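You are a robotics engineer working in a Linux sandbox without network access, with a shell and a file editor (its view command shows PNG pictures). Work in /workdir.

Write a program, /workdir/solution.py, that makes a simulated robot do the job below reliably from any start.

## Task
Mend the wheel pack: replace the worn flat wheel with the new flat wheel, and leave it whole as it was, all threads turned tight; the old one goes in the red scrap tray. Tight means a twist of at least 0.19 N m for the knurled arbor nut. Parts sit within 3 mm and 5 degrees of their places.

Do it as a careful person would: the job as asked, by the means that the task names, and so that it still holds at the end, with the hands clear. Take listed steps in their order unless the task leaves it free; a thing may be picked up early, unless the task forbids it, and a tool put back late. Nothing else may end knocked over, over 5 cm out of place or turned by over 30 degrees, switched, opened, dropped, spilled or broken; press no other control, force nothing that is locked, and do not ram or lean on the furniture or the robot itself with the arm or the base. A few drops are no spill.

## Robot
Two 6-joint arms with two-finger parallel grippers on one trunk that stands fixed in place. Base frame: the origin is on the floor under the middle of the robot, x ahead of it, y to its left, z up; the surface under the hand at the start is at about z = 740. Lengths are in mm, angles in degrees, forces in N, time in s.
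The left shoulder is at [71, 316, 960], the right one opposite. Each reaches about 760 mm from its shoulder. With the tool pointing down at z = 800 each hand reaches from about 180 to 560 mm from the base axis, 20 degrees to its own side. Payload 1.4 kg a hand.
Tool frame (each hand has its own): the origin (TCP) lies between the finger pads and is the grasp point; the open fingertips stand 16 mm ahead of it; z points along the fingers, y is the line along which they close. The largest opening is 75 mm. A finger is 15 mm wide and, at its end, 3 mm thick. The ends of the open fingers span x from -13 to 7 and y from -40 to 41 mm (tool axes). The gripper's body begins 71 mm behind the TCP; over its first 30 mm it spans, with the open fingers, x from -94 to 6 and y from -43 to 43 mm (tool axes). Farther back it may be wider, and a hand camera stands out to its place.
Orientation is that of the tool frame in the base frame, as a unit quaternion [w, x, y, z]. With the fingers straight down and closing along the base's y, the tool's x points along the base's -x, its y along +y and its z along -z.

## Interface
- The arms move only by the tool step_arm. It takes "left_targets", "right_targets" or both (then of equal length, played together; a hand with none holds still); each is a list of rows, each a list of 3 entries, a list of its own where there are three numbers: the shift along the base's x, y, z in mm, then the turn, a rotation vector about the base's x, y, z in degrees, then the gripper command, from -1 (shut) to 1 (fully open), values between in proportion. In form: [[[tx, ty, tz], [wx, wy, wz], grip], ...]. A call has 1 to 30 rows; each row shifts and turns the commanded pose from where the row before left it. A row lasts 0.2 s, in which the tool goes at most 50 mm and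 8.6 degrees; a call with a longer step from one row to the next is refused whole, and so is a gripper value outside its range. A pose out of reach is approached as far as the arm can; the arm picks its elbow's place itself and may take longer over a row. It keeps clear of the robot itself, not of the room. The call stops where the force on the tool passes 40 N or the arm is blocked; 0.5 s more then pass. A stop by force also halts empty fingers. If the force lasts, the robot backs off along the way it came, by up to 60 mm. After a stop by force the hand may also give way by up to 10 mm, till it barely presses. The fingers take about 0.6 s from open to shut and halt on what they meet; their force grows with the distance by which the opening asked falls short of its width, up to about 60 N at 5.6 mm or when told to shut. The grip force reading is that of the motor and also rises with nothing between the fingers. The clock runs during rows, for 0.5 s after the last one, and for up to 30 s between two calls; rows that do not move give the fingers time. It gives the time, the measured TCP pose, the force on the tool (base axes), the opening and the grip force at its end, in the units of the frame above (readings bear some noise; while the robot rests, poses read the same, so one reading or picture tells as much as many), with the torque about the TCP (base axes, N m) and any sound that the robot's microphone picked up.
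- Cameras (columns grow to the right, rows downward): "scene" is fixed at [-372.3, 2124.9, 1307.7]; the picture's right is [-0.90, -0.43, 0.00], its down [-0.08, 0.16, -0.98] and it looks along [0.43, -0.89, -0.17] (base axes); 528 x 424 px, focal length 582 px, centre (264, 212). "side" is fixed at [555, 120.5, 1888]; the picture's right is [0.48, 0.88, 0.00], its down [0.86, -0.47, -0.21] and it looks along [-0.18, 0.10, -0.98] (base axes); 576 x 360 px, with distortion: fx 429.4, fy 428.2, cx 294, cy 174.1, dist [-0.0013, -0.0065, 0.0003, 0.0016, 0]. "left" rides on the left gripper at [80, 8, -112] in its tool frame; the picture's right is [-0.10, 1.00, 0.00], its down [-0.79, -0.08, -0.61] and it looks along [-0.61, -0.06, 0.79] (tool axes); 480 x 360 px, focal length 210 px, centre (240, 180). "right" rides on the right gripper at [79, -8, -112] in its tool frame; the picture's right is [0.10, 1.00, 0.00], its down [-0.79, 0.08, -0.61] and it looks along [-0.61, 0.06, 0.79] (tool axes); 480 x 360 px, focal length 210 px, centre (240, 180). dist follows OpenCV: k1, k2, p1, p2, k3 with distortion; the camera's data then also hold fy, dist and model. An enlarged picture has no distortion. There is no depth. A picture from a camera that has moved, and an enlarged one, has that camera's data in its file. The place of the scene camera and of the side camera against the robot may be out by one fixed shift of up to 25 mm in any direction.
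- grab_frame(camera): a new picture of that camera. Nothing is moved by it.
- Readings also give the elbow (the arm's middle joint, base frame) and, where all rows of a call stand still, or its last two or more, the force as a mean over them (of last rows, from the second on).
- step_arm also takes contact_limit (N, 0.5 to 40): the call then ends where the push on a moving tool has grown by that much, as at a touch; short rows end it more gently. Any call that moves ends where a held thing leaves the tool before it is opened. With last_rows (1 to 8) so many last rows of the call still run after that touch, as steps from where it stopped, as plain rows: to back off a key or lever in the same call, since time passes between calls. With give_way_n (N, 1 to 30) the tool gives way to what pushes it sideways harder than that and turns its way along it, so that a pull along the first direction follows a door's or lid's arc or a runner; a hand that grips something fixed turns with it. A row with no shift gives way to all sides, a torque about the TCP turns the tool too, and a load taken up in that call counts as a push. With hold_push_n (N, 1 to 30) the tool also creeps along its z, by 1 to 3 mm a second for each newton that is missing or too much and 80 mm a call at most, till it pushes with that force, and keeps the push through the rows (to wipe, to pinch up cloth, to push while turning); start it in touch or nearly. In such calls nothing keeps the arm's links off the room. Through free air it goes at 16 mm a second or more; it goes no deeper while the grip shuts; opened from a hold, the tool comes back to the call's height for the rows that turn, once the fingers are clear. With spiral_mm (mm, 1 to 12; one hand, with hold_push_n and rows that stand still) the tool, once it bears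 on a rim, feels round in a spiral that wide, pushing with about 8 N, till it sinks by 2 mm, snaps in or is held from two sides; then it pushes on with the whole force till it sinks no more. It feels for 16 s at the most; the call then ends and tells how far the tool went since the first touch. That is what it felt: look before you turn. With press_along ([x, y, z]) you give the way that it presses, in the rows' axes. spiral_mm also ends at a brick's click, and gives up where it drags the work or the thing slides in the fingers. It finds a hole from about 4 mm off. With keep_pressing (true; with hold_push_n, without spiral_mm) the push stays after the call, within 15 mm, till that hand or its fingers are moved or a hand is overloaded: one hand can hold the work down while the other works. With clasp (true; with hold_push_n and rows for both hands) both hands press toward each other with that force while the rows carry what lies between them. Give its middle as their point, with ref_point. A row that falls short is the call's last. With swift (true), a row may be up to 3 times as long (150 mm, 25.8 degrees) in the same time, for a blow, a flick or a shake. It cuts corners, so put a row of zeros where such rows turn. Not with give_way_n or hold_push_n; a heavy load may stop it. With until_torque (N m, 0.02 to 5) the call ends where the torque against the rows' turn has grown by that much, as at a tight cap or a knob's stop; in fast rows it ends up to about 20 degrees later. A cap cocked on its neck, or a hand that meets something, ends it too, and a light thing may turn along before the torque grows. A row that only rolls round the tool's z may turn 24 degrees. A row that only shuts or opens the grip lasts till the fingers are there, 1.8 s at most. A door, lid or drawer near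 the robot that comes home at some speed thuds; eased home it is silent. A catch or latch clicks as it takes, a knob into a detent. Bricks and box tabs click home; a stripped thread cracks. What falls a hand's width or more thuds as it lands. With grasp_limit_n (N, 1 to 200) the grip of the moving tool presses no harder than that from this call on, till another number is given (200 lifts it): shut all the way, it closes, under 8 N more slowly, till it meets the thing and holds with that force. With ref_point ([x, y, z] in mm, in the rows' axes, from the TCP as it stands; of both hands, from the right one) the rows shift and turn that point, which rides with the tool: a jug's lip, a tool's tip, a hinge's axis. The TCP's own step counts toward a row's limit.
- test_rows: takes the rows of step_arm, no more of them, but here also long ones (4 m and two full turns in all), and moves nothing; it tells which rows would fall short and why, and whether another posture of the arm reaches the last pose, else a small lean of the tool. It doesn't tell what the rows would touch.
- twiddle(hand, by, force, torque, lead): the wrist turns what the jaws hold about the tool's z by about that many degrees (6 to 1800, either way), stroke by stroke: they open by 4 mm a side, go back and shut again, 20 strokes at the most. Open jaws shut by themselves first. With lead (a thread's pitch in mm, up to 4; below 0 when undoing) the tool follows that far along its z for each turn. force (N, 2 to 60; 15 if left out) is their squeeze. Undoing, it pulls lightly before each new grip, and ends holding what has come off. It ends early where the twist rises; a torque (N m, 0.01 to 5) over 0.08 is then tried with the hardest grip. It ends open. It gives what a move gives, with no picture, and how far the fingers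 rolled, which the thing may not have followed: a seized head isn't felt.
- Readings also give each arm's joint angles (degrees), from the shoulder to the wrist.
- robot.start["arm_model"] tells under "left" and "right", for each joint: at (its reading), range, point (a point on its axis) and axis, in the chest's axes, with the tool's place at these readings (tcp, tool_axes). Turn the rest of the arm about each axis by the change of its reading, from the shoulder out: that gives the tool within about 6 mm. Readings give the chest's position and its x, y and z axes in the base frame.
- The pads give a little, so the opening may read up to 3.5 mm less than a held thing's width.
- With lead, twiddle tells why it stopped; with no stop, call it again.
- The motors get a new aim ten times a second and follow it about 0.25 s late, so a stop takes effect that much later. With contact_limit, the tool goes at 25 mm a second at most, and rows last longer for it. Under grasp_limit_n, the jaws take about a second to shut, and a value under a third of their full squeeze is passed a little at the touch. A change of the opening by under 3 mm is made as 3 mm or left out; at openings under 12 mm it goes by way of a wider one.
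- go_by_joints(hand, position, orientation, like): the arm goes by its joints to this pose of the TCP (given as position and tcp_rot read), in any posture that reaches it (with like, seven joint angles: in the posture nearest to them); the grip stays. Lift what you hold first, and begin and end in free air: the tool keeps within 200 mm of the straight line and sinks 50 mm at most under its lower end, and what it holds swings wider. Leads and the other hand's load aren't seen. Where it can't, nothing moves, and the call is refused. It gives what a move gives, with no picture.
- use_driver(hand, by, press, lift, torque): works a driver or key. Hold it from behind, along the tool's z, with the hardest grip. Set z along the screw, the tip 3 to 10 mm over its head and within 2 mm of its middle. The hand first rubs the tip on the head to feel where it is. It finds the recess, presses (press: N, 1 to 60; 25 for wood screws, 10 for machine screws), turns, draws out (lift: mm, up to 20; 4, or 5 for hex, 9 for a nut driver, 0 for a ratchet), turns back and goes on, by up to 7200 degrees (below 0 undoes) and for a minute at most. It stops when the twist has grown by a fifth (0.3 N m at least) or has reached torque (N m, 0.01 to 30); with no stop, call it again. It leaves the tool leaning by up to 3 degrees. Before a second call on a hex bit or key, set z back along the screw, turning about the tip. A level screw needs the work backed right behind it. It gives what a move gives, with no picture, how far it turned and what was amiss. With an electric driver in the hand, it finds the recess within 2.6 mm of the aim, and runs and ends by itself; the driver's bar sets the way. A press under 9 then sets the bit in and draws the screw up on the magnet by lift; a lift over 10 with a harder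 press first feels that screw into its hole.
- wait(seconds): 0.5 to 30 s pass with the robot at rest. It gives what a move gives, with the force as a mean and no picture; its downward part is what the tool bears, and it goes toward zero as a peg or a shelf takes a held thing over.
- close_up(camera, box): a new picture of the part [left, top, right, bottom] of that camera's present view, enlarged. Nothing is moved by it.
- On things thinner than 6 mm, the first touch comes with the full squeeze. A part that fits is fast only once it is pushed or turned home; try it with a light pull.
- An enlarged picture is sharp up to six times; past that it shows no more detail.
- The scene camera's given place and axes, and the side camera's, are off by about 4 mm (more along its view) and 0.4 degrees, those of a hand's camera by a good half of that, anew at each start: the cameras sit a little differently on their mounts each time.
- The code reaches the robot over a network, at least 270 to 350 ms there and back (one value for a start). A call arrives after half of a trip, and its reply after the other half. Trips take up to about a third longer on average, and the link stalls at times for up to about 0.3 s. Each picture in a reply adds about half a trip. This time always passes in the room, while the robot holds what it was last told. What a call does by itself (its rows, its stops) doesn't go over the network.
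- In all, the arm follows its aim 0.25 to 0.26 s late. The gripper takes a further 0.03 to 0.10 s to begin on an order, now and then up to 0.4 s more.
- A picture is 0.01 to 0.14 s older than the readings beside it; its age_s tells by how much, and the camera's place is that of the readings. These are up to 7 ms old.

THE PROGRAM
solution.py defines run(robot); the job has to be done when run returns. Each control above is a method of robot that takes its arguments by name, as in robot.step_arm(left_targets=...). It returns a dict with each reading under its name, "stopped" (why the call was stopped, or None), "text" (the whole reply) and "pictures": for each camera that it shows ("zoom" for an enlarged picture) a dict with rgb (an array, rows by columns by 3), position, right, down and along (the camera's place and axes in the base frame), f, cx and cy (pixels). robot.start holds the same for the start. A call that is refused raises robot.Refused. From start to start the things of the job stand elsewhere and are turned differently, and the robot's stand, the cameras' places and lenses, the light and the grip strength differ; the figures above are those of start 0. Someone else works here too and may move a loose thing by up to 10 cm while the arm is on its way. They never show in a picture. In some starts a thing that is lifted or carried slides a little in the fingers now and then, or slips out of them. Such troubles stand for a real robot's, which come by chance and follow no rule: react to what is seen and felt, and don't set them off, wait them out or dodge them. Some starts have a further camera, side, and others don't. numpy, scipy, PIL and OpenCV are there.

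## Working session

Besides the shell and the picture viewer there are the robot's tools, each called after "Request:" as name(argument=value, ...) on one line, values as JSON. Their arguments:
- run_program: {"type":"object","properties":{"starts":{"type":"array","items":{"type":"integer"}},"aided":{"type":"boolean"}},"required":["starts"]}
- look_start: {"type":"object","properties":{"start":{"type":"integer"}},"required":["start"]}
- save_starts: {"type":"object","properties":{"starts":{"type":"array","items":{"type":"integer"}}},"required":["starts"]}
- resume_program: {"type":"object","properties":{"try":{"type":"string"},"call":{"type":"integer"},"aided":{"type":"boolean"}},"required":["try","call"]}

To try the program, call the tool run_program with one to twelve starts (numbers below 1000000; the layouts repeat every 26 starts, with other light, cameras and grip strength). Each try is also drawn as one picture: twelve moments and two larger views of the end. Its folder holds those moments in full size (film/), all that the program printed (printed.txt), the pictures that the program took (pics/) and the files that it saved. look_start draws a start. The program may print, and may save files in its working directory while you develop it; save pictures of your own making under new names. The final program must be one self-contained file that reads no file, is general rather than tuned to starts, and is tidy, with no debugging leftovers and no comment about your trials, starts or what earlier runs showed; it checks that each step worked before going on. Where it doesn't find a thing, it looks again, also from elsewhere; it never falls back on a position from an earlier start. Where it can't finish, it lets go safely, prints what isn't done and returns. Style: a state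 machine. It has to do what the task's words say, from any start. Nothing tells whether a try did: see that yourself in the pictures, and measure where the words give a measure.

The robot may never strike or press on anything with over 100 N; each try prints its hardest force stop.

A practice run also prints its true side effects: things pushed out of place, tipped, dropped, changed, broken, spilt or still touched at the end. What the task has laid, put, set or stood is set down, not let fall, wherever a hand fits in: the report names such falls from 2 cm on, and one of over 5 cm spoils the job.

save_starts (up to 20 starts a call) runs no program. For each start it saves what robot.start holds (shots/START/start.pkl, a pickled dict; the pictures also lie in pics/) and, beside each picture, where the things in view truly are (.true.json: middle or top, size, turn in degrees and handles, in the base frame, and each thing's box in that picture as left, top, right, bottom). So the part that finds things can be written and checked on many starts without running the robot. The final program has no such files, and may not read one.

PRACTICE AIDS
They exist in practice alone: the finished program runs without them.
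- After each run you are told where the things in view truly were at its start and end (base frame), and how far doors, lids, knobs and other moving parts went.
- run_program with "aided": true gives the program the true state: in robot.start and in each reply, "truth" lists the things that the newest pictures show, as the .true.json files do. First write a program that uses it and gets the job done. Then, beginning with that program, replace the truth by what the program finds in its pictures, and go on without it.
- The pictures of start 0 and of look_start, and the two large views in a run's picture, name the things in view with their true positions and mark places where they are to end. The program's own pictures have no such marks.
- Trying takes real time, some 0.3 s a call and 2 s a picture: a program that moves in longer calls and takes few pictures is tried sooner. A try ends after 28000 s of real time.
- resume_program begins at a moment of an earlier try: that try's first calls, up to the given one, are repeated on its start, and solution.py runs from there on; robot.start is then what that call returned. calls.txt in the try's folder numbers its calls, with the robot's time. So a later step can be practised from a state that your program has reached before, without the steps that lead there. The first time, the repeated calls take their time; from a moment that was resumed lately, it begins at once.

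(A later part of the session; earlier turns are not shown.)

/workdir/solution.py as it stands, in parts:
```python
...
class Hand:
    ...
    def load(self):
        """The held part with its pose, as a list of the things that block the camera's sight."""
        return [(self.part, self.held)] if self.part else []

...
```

Request:
run_program(starts=[238,239,240,241,242,243,244,245,246,247,248,249])

```text
start 238: the program ran to its end; ended at 965 s after 551 calls; force stops 0; side effects: none; picture: runs/027_start238/film.png
truly, at the start (base frame, mm): new flat wheel middle [484.0, -94.0, 750.0], turned -114.0 degrees; bevel wheel middle [553.0, 315.0, 814.0], turned -90.0 degrees; thick spacer middle [553.0, 315.0, 828.0], turned -90.0 degrees; dish wheel middle [553.0, 315.0, 841.0], turned -90.0 degrees; knurled arbor nut middle [553.0, 315.0, 857.0], turned -90.0 degrees; worn flat wheel middle [553.0, 315.0, 794.0], turned -90.0 degrees; red scrap tray top [513.0, -255.0, 744.0], turned -90.0 degrees; red scrap tray middle [513.0, -255.0, 751.0], turned -90.0 degrees; desk code reader middle [503.0, 55.0, 769.0], turned -80.0 degrees
truly, at the end (base frame, mm): thin spacer middle [553.0, 315.0, 780.0], turned -90.0 degrees; new flat wheel middle [553.0, 315.0, 794.0], turned -69.0 degrees; bevel wheel middle [553.0, 315.0, 814.0], turned -93.0 degrees; thick spacer middle [553.0, 315.0, 828.0], turned -90.0 degrees; dish wheel middle [553.0, 315.0, 841.0], turned -91.0 degrees; knurled arbor nut middle [553.0, 315.0, 857.0], turned -73.0 degrees; worn flat wheel middle [515.0, -258.0, 754.0], turned -131.0 degrees; red scrap tray top [513.0, -255.0, 744.0], turned -90.0 degrees; red scrap tray middle [513.0, -255.0, 751.0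], turned -90.0 degrees; desk code reader middle [503.0, 55.0, 769.0], turned -80.0 degrees
Setback in scrap: the worn flat wheel slipped out of the right hand.
Setback in pick_up: the dish wheel can't be made out in the fingers.
Setback in recover: the dish wheel slipped out of the left hand.
Done: the pack is mended, its nut read 0.93 N m, and the worn wheel is in the tray.

start 239: the program ran to its end; ended at 903 s after 537 calls; force stops 0; side effects: none; picture: runs/027_start239/film.png
truly, at the start (base frame, mm): new flat wheel middle [451.0, -73.0, 750.0], turned 24.0 degrees; bevel wheel middle [553.0, 315.0, 814.0], turned -90.0 degrees; thick spacer middle [553.0, 315.0, 828.0], turned -90.0 degrees; dish wheel middle [553.0, 315.0, 841.0], turned -90.0 degrees; knurled arbor nut middle [553.0, 315.0, 857.0], turned -90.0 degrees; worn flat wheel middle [553.0, 315.0, 794.0], turned -90.0 degrees; red scrap tray top [513.0, -255.0, 744.0], turned -90.0 degrees; desk code reader middle [503.0, 55.0, 769.0], turned -80.0 degrees; red scrap tray middle [513.0, -255.0, 751.0], turned -90.0 degrees
truly, at the end (base frame, mm): new flat wheel middle [553.0, 315.0, 794.0], turned 63.0 degrees; bevel wheel middle [553.0, 315.0, 814.0], turned -90.0 degrees; thick spacer middle [553.0, 315.0, 828.0], turned -90.0 degrees; dish wheel middle [553.0, 315.0, 841.0], turned -89.0 degrees; knurled arbor nut middle [553.0, 315.0, 857.0], turned -66.0 degrees; worn flat wheel middle [514.0, -254.0, 754.0], turned -168.0 degrees; red scrap tray top [513.0, -255.0, 744.0], turned -90.0 degrees; red scrap tray middle [513.0, -255.0, 751.0], turned -90.0 degrees; desk code reader middle [503.0, 55.0, 769.0], turned -80.0 degrees
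Done: the pack is mended, its nut read 0.83 N m, and the worn wheel is in the tray.

start 240: the program ran to its end; ended at 933 s after 547 calls; force stops 0; side effects: none; picture: runs/027_start240/film.png
truly, at the start (base frame, mm): new flat wheel middle [477.0, 81.0, 750.0], turned 166.0 degrees; bevel wheel middle [553.0, 215.0, 814.0], turned -90.0 degrees; thick spacer middle [553.0, 215.0, 828.0], turned -90.0 degrees; dish wheel middle [553.0, 215.0, 841.0], turned -90.0 degrees; knurled arbor nut middle [553.0, 215.0, 857.0], turned -90.0 degrees; worn flat wheel middle [553.0, 215.0, 794.0], turned -90.0 degrees; red scrap tray top [470.0, -184.0, 744.0], turned 88.0 degrees; desk code reader middle [503.0, -45.0, 769.0], turned -80.0 degrees; red scrap tray middle [470.0, -184.0, 751.0], turned 88.0 degrees
truly, at the end (base frame, mm): new flat wheel middle [553.0, 215.0, 794.0], turned -175.0 degrees; bevel wheel middle [553.0, 215.0, 814.0], turned -90.0 degrees; thick spacer middle [553.0, 215.0, 828.0], turned -89.0 degrees; dish wheel middle [553.0, 215.0, 841.0], turned -86.0 degrees; knurled arbor nut middle [553.0, 215.0, 857.0], turned -47.0 degrees; worn flat wheel middle [471.0, -186.0, 754.0], turned -147.0 degrees; red scrap tray top [470.0, -184.0, 744.0], turned 88.0 degrees; red scrap tray middle [470.0, -184.0, 751.0], turned 88.0 degrees; desk code reader middle [503.0, -45.0, 769.0], turned -80.0 degrees
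Done: the pack is mended, its nut read 0.85 N m, and the worn wheel is in the tray.

start 241: the program ran to its end; ended at 884 s after 526 calls; force stops 0; side effects: none; picture: runs/027_start241/film.png
truly, at the start (base frame, mm): new flat wheel middle [383.0, -73.0, 750.0], turned -145.0 degrees; bevel wheel middle [553.0, 315.0, 814.0], turned -90.0 degrees; thick spacer middle [553.0, 315.0, 828.0], turned -90.0 degrees; dish wheel middle [553.0, 315.0, 841.0], turned -90.0 degrees; knurled arbor nut middle [553.0, 315.0, 857.0], turned -90.0 degrees; worn flat wheel middle [553.0, 315.0, 794.0], turned -90.0 degrees; red scrap tray top [513.0, -255.0, 744.0], turned -90.0 degrees; red scrap tray middle [513.0, -255.0, 751.0], turned -90.0 degrees; desk code reader middle [503.0, 55.0, 769.0], turned -80.0 degrees
truly, at the end (base frame, mm): thin spacer middle [553.0, 315.0, 780.0], turned -90.0 degrees; new flat wheel middle [553.0, 315.0, 794.0], turned -96.0 degrees; bevel wheel middle [553.0, 316.0, 814.0], turned -91.0 degrees; thick spacer middle [553.0, 315.0, 828.0], turned -91.0 degrees; dish wheel middle [553.0, 316.0, 841.0], turned -91.0 degrees; knurled arbor nut middle [553.0, 315.0, 857.0], turned -82.0 degrees; worn flat wheel middle [516.0, -256.0, 754.0], turned -164.0 degrees; red scrap tray top [513.0, -255.0, 744.0], turned -90.0 degrees; red scrap tray middle [513.0, -255.0, 751.0], turned -90.0 degrees; desk code reader middle [503.0, 55.0, 769.0], turned -80.0 degrees
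Done: the pack is mended, its nut read 0.69 N m, and the worn wheel is in the tray.

start 242: the program ran to its end; ended at 933 s after 532 calls; force stops 0; side effects: none; picture: runs/027_start242/film.png
truly, at the start (base frame, mm): new flat wheel middle [398.0, -139.0, 750.0], turned 9.0 degrees; bevel wheel middle [553.0, 215.0, 814.0], turned -90.0 degrees; thick spacer middle [553.0, 215.0, 828.0], turned -90.0 degrees; dish wheel middle [553.0, 215.0, 841.0], turned -90.0 degrees; knurled arbor nut middle [553.0, 215.0, 857.0], turned -90.0 degrees; worn flat wheel middle [553.0, 215.0, 794.0], turned -90.0 degrees; red scrap tray top [564.0, -223.0, 744.0], turned -10.0 degrees; desk code reader middle [503.0, -45.0, 769.0], turned -80.0 degrees; red scrap tray middle [564.0, -223.0, 751.0], turned -10.0 degrees
truly, at the end (base frame, mm): new flat wheel middle [553.0, 215.0, 794.0], turned 53.0 degrees; bevel wheel middle [553.0, 215.0, 814.0], turned -88.0 degrees; thick spacer middle [553.0, 215.0, 828.0], turned -88.0 degrees; dish wheel middle [553.0, 215.0, 841.0], turned -89.0 degrees; knurled arbor nut middle [553.0, 215.0, 857.0], turned -44.0 degrees; worn flat wheel middle [563.0, -226.0, 754.0], turned -154.0 degrees; red scrap tray top [564.0, -223.0, 744.0], turned -10.0 degrees; red scrap tray middle [564.0, -223.0, 751.0], turned -10.0 degrees; desk code reader middle [503.0, -45.0, 769.0], turned -80.0 degrees
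Done: the pack is mended, its nut read 0.75 N m, and the worn wheel is in the tray.

start 243: the program ran to its end; ended at 943 s after 568 calls; force stops 0; side effects: none; picture: runs/027_start243/film.png
truly, at the start (base frame, mm): new flat wheel middle [497.0, 171.0, 750.0], turned -167.0 degrees; bevel wheel middle [553.0, 315.0, 814.0], turned -90.0 degrees; thick spacer middle [553.0, 315.0, 828.0], turned -90.0 degrees; dish wheel middle [553.0, 315.0, 841.0], turned -90.0 degrees; knurled arbor nut middle [553.0, 315.0, 857.0], turned -90.0 degrees; worn flat wheel middle [553.0, 315.0, 794.0], turned -90.0 degrees; red scrap tray top [513.0, -255.0, 744.0], turned -90.0 degrees; red scrap tray middle [513.0, -255.0, 751.0], turned -90.0 degrees; desk code reader middle [503.0, 55.0, 769.0], turned -80.0 degrees
truly, at the end (base frame, mm): new flat wheel middle [553.0, 315.0, 794.0], turned -150.0 degrees; bevel wheel middle [553.0, 315.0, 814.0], turned -91.0 degrees; thick spacer middle [553.0, 315.0, 828.0], turned -91.0 degrees; dish wheel middle [553.0, 315.0, 841.0], turned -90.0 degrees; knurled arbor nut middle [553.0, 315.0, 857.0], turned -17.0 degrees; worn flat wheel middle [513.0, -258.0, 754.0], turned -167.0 degrees; red scrap tray top [513.0, -255.0, 744.0], turned -90.0 degrees; red scrap tray middle [513.0, -255.0, 751.0], turned -90.0 degrees; desk code reader middle [503.0, 55.0, 769.0], turned -80.0 degrees
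Done: the pack is mended, its nut read 0.82 N m, and the worn wheel is in the tray.

start 244: the program ran to its end; ended at 841 s after 491 calls; force stops 0; side effects: none; picture: runs/027_start244/film.png
truly, at the start (base frame, mm): new flat wheel middle [492.0, 276.0, 750.0], turned 81.0 degrees; bevel wheel middle [453.0, 415.0, 814.0], turned -90.0 degrees; thick spacer middle [453.0, 415.0, 828.0], turned -90.0 degrees; dish wheel middle [453.0, 415.0, 841.0], turned -90.0 degrees; knurled arbor nut middle [453.0, 415.0, 857.0], turned -90.0 degrees; worn flat wheel middle [453.0, 415.0, 794.0], turned -90.0 degrees; red scrap tray top [413.0, -155.0, 744.0], turned -90.0 degrees; red scrap tray middle [413.0, -155.0, 751.0], turned -90.0 degrees
truly, at the end (base frame, mm): new flat wheel middle [453.0, 415.0, 794.0], turned 101.0 degrees; bevel wheel middle [453.0, 415.0, 814.0], turned -88.0 degrees; thick spacer middle [453.0, 415.0, 828.0], turned -88.0 degrees; dish wheel middle [453.0, 415.0, 841.0], turned -86.0 degrees; knurled arbor nut middle [453.0, 415.0, 857.0], turned -87.0 degrees; worn flat wheel middle [417.0, -162.0, 754.0], turned -170.0 degrees; red scrap tray top [413.0, -155.0, 744.0], turned -90.0 degrees; desk code reader middle [403.0, 155.0, 769.0], turned -80.0 degrees; red scrap tray middle [413.0, -155.0, 751.0], turned -90.0 degrees
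Setback in pull_off: the dish wheel slipped out of the left hand.
Done: the pack is mended, its nut read 0.80 N m, and the worn wheel is in the tray.

start 245: the program ran to its end; ended at 911 s after 536 calls; force stops 0; side effects: none; picture: runs/027_start245/film.png
truly, at the start (base frame, mm): new flat wheel middle [626.0, 68.0, 750.0], turned -171.0 degrees; bevel wheel middle [553.0, 265.0, 814.0], turned -90.0 degrees; dish wheel middle [553.0, 265.0, 841.0], turned -90.0 degrees; knurled arbor nut middle [553.0, 265.0, 857.0], turned -90.0 degrees; worn flat wheel middle [553.0, 265.0, 794.0], turned -90.0 degrees; red scrap tray top [513.0, -305.0, 744.0], turned -90.0 degrees; desk code reader middle [503.0, 5.0, 769.0], turned -80.0 degrees; red scrap tray middle [513.0, -305.0, 751.0], turned -90.0 degrees
truly, at the end (base frame, mm): new flat wheel middle [553.0, 265.0, 794.0], turned -152.0 degrees; bevel wheel middle [553.0, 265.0, 814.0], turned -91.0 degrees; thick spacer middle [553.0, 265.0, 828.0], turned -89.0 degrees; dish wheel middle [553.0, 265.0, 841.0], turned -90.0 degrees; knurled arbor nut middle [553.0, 265.0, 857.0], turned -70.0 degrees; worn flat wheel middle [514.0, -305.0, 754.0], turned -170.0 degrees; red scrap tray top [513.0, -305.0, 744.0], turned -90.0 degrees; red scrap tray middle [513.0, -305.0, 751.0], turned -90.0 degrees
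Done: the pack is mended, its nut read 0.64 N m, and the worn wheel is in the tray.

start 246: the program ran to its end; ended at 892 s after 517 calls; force stops 0; side effects: none; picture: runs/027_start246/film.png
truly, at the start (base frame, mm): new flat wheel middle [367.0, 15.0, 750.0], turned 15.0 degrees; bevel wheel middle [453.0, 415.0, 814.0], turned -90.0 degrees; thick spacer middle [453.0, 415.0, 828.0], turned -90.0 degrees; dish wheel middle [453.0, 415.0, 841.0], turned -90.0 degrees; knurled arbor nut middle [453.0, 415.0, 857.0], turned -90.0 degrees; worn flat wheel middle [453.0, 415.0, 794.0], turned -90.0 degrees; red scrap tray top [413.0, -155.0, 744.0], turned -90.0 degrees; red scrap tray middle [413.0, -155.0, 751.0], turned -90.0 degrees
truly, at the end (base frame, mm): new flat wheel middle [453.0, 415.0, 794.0], turned 74.0 degrees; bevel wheel middle [453.0, 415.0, 814.0], turned -90.0 degrees; thick spacer middle [453.0, 415.0, 828.0], turned -90.0 degrees; dish wheel middle [453.0, 415.0, 841.0], turned -90.0 degrees; knurled arbor nut middle [453.0, 415.0, 857.0], turned -2.0 degrees; worn flat wheel middle [417.0, -159.0, 754.0], turned -149.0 degrees; red scrap tray top [413.0, -155.0, 744.0], turned -90.0 degrees; desk code reader middle [403.0, 155.0, 769.0], turned -80.0 degrees; red scrap tray middle [413.0, -155.0, 751.0], turned -90.0 degrees; wheel pack leaflet middle [686.0, 457.0, 873.0], turned -83.0 degrees
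Done: the pack is mended, its nut read 0.76 N m, and the worn wheel is in the tray.

start 247: the program ran to its end; ended at 864 s after 509 calls; force stops 0; side effects: none; picture: runs/027_start247/film.png
truly, at the start (base frame, mm): new flat wheel middle [440.0, -134.0, 750.0], turned -81.0 degrees; bevel wheel middle [553.0, 265.0, 814.0], turned -90.0 degrees; thick spacer middle [553.0, 265.0, 828.0], turned -90.0 degrees; dish wheel middle [553.0, 265.0, 841.0], turned -90.0 degrees; knurled arbor nut middle [553.0, 265.0, 857.0], turned -90.0 degrees; worn flat wheel middle [553.0, 265.0, 794.0], turned -90.0 degrees; red scrap tray top [513.0, -305.0, 744.0], turned -90.0 degrees; desk code reader middle [503.0, 5.0, 769.0], turned -80.0 degrees; red scrap tray middle [513.0, -305.0, 751.0], turned -90.0 degrees
truly, at the end (base frame, mm): new flat wheel middle [553.0, 265.0, 794.0], turned -37.0 degrees; bevel wheel middle [553.0, 265.0, 814.0], turned -89.0 degrees; thick spacer middle [553.0, 265.0, 828.0], turned -89.0 degrees; dish wheel middle [553.0, 265.0, 841.0], turned -90.0 degrees; knurled arbor nut middle [553.0, 265.0, 857.0], turned -74.0 degrees; worn flat wheel middle [515.0, -306.0, 754.0], turned -167.0 degrees; red scrap tray top [513.0, -305.0, 744.0], turned -90.0 degrees; red scrap tray middle [513.0, -305.0, 751.0], turned -90.0 degrees
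Done: the pack is mended, its nut read 0.61 N m, and the worn wheel is in the tray.

start 248: the program ran to its end; ended at 929 s after 525 calls; force stops 0; side effects: none; picture: runs/027_start248/film.png
truly, at the start (base frame, mm): new flat wheel middle [463.0, 140.0, 750.0], turned -7.0 degrees; bevel wheel middle [553.0, 265.0, 814.0], turned -90.0 degrees; thick spacer middle [553.0, 265.0, 828.0], turned -90.0 degrees; dish wheel middle [553.0, 265.0, 841.0], turned -90.0 degrees; knurled arbor nut middle [553.0, 265.0, 857.0], turned -90.0 degrees; worn flat wheel middle [553.0, 265.0, 794.0], turned -90.0 degrees; red scrap tray top [513.0, -305.0, 744.0], turned -90.0 degrees; desk code reader middle [503.0, 5.0, 769.0], turned -80.0 degrees; red scrap tray middle [513.0, -305.0, 751.0], turned -90.0 degrees
truly, at the end (base frame, mm): new flat wheel middle [553.0, 265.0, 794.0], turned 10.0 degrees; bevel wheel middle [553.0, 265.0, 814.0], turned -90.0 degrees; thick spacer middle [553.0, 265.0, 828.0], turned -90.0 degrees; dish wheel middle [553.0, 265.0, 841.0], turned -91.0 degrees; knurled arbor nut middle [553.0, 265.0, 857.0], turned -77.0 degrees; worn flat wheel middle [515.0, -307.0, 754.0], turned -167.0 degrees; red scrap tray top [513.0, -305.0, 744.0], turned -90.0 degrees; red scrap tray middle [513.0, -305.0, 751.0], turned -90.0 degrees
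Done: the pack is mended, its nut read 0.82 N m, and the worn wheel is in the tray.

start 249: the program ran to its end; ended at 1101 s after 667 calls; force stops 0; side effects: none; picture: runs/027_start249/film.png
truly, at the start (base frame, mm): new flat wheel middle [665.0, -72.0, 750.0], turned -14.0 degrees; bevel wheel middle [553.0, 315.0, 814.0], turned -90.0 degrees; thick spacer middle [553.0, 315.0, 828.0], turned -90.0 degrees; dish wheel middle [553.0, 315.0, 841.0], turned -90.0 degrees; knurled arbor nut middle [553.0, 315.0, 857.0], turned -90.0 degrees; worn flat wheel middle [553.0, 315.0, 794.0], turned -90.0 degrees; red scrap tray top [513.0, -255.0, 744.0], turned -90.0 degrees; desk code reader middle [503.0, 55.0, 769.0], turned -80.0 degrees; red scrap tray middle [513.0, -255.0, 751.0], turned -90.0 degrees
truly, at the end (base frame, mm): new flat wheel middle [553.0, 315.0, 794.0], turned 35.0 degrees; bevel wheel middle [553.0, 315.0, 814.0], turned -91.0 degrees; thick spacer middle [553.0, 314.0, 828.0], turned -93.0 degrees; dish wheel middle [553.0, 315.0, 841.0], turned -91.0 degrees; knurled arbor nut middle [553.0, 315.0, 857.0], turned 137.0 degrees; worn flat wheel middle [513.0, -255.0, 754.0], turned -167.0 degrees; red scrap tray top [513.0, -255.0, 744.0], turned -90.0 degrees; red scrap tray middle [513.0, -255.0, 751.0], turned -90.0 degrees; desk code reader middle [503.0, 55.0, 769.0], turned -80.0 degrees
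Setback in set_down: the knurled arbor nut slipped out of the left hand.
Setback in start_thread: the nut's thread didn't take.
Setback in start_thread: the nut's thread didn't take.
Done: the pack is mended, its nut read 0.65 N m, and the worn wheel is in the tray.
```

```bash
cd /workdir && rm -f v/a.png && python3 - <<'EOF'
import glob,json,numpy as np
from PIL import Image,ImageDraw
runs=sorted(glob.glob('runs/026_start*')+glob.glob('runs/027_start*'))
W,H=240,180
o=Image.new('RGB',(W*8,H*6))
for i,r in enumerate(runs):
    fs=sorted(glob.glob(r+'/pics/*_zoom.json'),key=lambda f:int(f.split('/')[-1].split('_')[0]))
    pack=[f for f in fs if json.load(open(f))['position'][1]>100][-1]
    for k,f in enumerate((pack,fs[-1])):
        im=Image.open(f[:-4]+'png').convert('RGB').rotate(180).resize((W,H),Image.LANCZOS)
        ImageDraw.Draw(im).text((3,3),r[-3:],fill='yellow')
        o.paste(im,((i%4*2+k)*W,i//4*H))
o.save('v/a.png')
EOF
cmp solution.py runs/027_start249/solution.py && echo same; grep -n "#" solution.py | grep -v "# ---" | cut -c1-170
```

```text
same
21:# Geometry. Poses are 4 x 4 matrices; lengths in mm, angles in degrees.
121:# Shapes of the things. Each has its origin in the middle of its underside.
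128:        self.circles = []   # (x, y, z, radius)
129:        self.lines = []     # (from, to)
130:        self.barrels = []   # (from, to, radius): round faces, seen by their outline
131:        self.cones = []     # (low, high, radius at low, radius at high, radius of the bore): solid
132:        self.boxes = []     # (low corner, high corner): solid
134:        self.play = 0.4         # how far its edges in a picture may lie from these
135:        self.least_shown = 0.0  # the share of its edges that a picture has to have in view
229:        self.good_fit = 0.53 if self.is_wide else 0.62  # the share of its edges that a picture has to bear out
239:        self.rings(*[(BORE + 1, 0)] * 6)    # weighs heavily: the bore's mouth tells which way up a wheel lies
327:# Vision: a shape's pose is found by laying its edges on those of a picture.
330:# Cross-sections of a finger in tool axes: z, least x, greatest x, thickness.
548:# A map of the table: where it is bare, and how high things stand on it.
552:WALL = 400.0    # how high a wall counts, which may stand at either end of the table
568:        self.top = np.zeros(self.SIZE, bool)    # the table's top, less a border
570:        self.ground = np.ones(self.SIZE, bool)  # where a part can lie; elsewhere the room or a printed board shows
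571:        self.unknown = np.zeros(self.SIZE)      # the heights of the things that aren't the job's
658:# One arm with its gripper and camera.
665:# Points on the underside of the fingers, the gripper's body and the camera, in tool axes.
912:# The job. Each state is a method that does one step, checks it and gives
913:# the next state.
916:# How far the fingers lean out from straight down. The lean keeps the wrist's play to one side.
923:NUT_LOOSE = ARBOR_TOP - 1           # the level at which the nut rests on the thread's tip
925:TIGHTEN_TO = TIGHT + 0.4            # the reading also holds the wrist's own friction
926:MEETING = (430, 0, TABLE + 225)     # where one hand passes a part to the other
927:MOST_SETBACKS = 8                   # in a row
929:PATIENCE = 2200.0                   # seconds
931:# Where the left hand overlooks the table (the right one mirrors it): x, y, z, heading and lean.
934:# The ways in which a dropped part may lie tipped.
966:        self.main = self.hands[0]       # the hand that works at the arbor
968:        self.stand = None               # the stand's pose
969:        self.stack = list(WORN_PACK)    # the parts on the arbor, lowest first
970:        self.places = {}                # the poses of the loose things
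971:        self.strays = {}                # where each part that got away was last
972:        self.fallen = set()             # the parts that have been dropped
973:        self.sweep = {-1: 95, 1: 95}    # how far the main hand can turn the nut to either side
974:        self.missed_grips = []          # the grips on the table that have failed since the last good one
976:        self.twist = 0.0                # the twist that the nut has been given
1434:            return fit[1] - 0.12 * upside_down(fit[0])  # an underside has few edges, so it fits more readily
```

View /workdir/v/a.png

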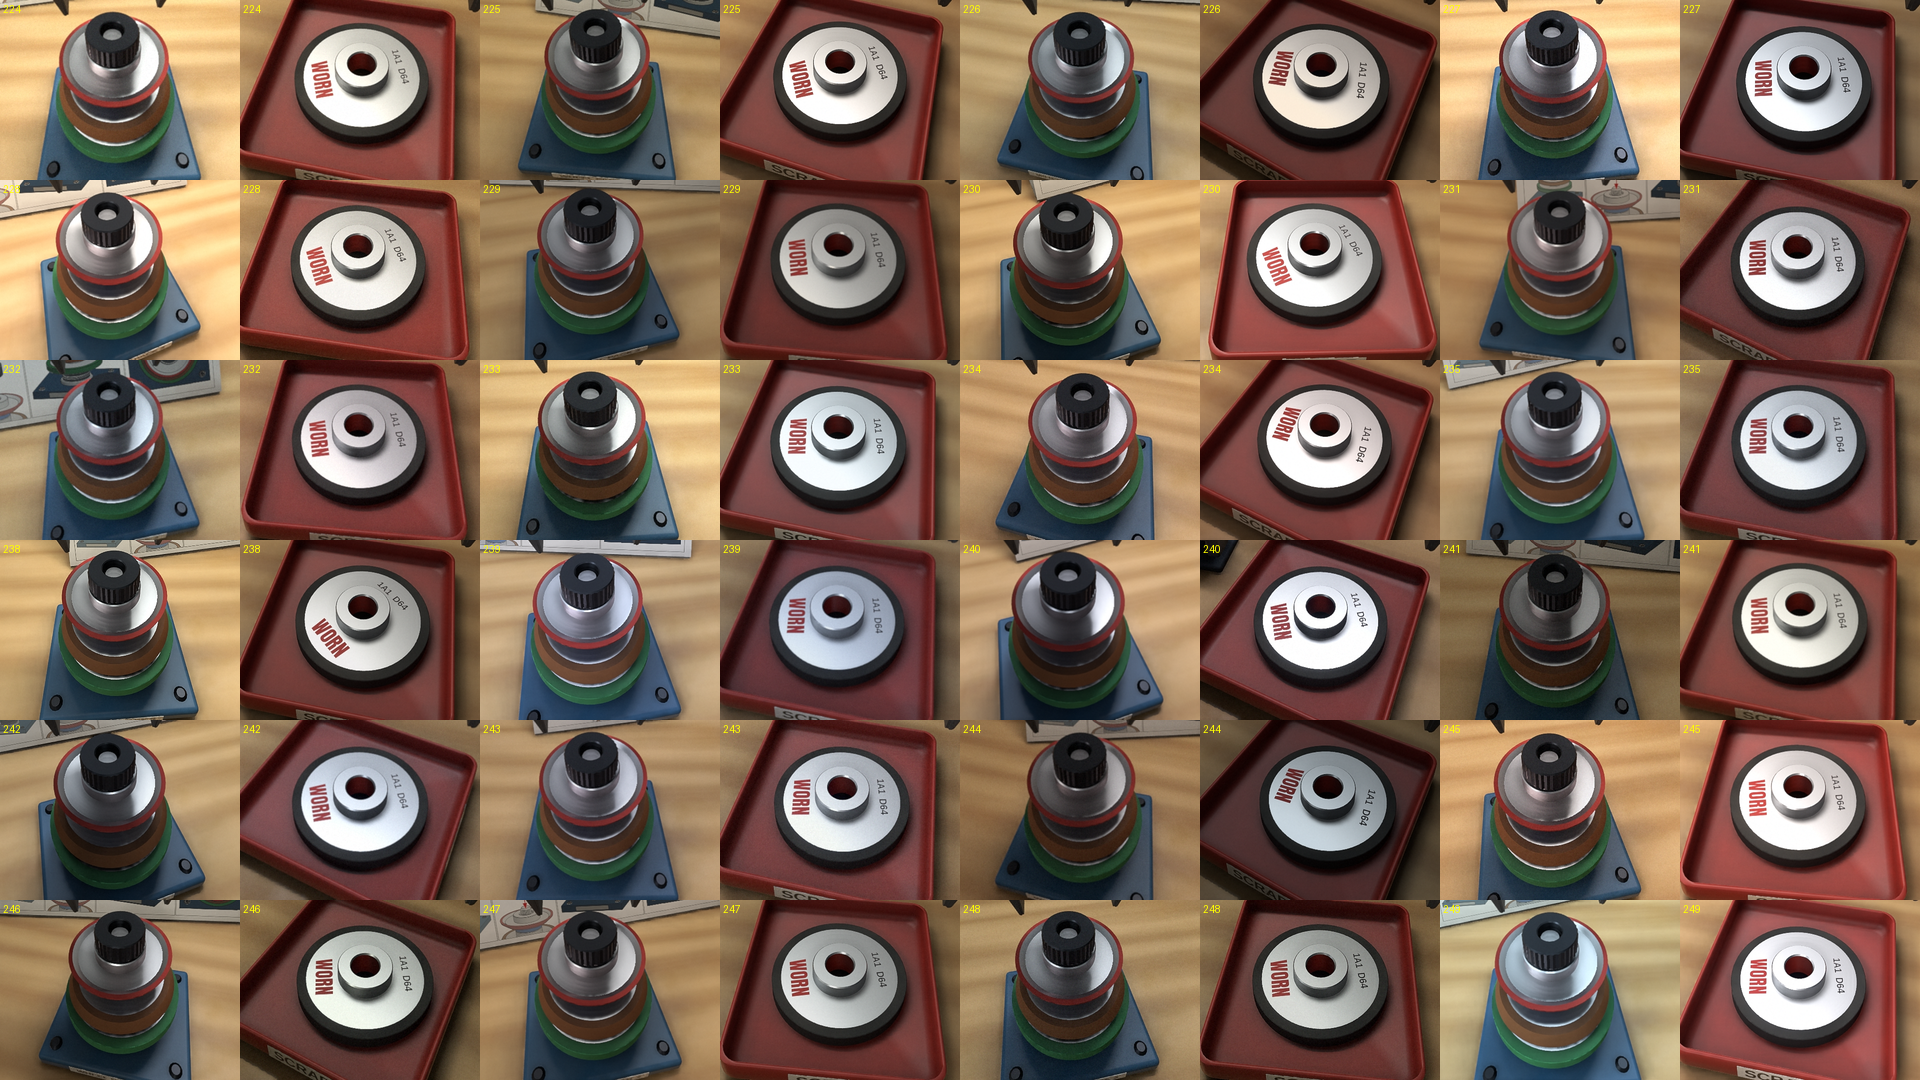

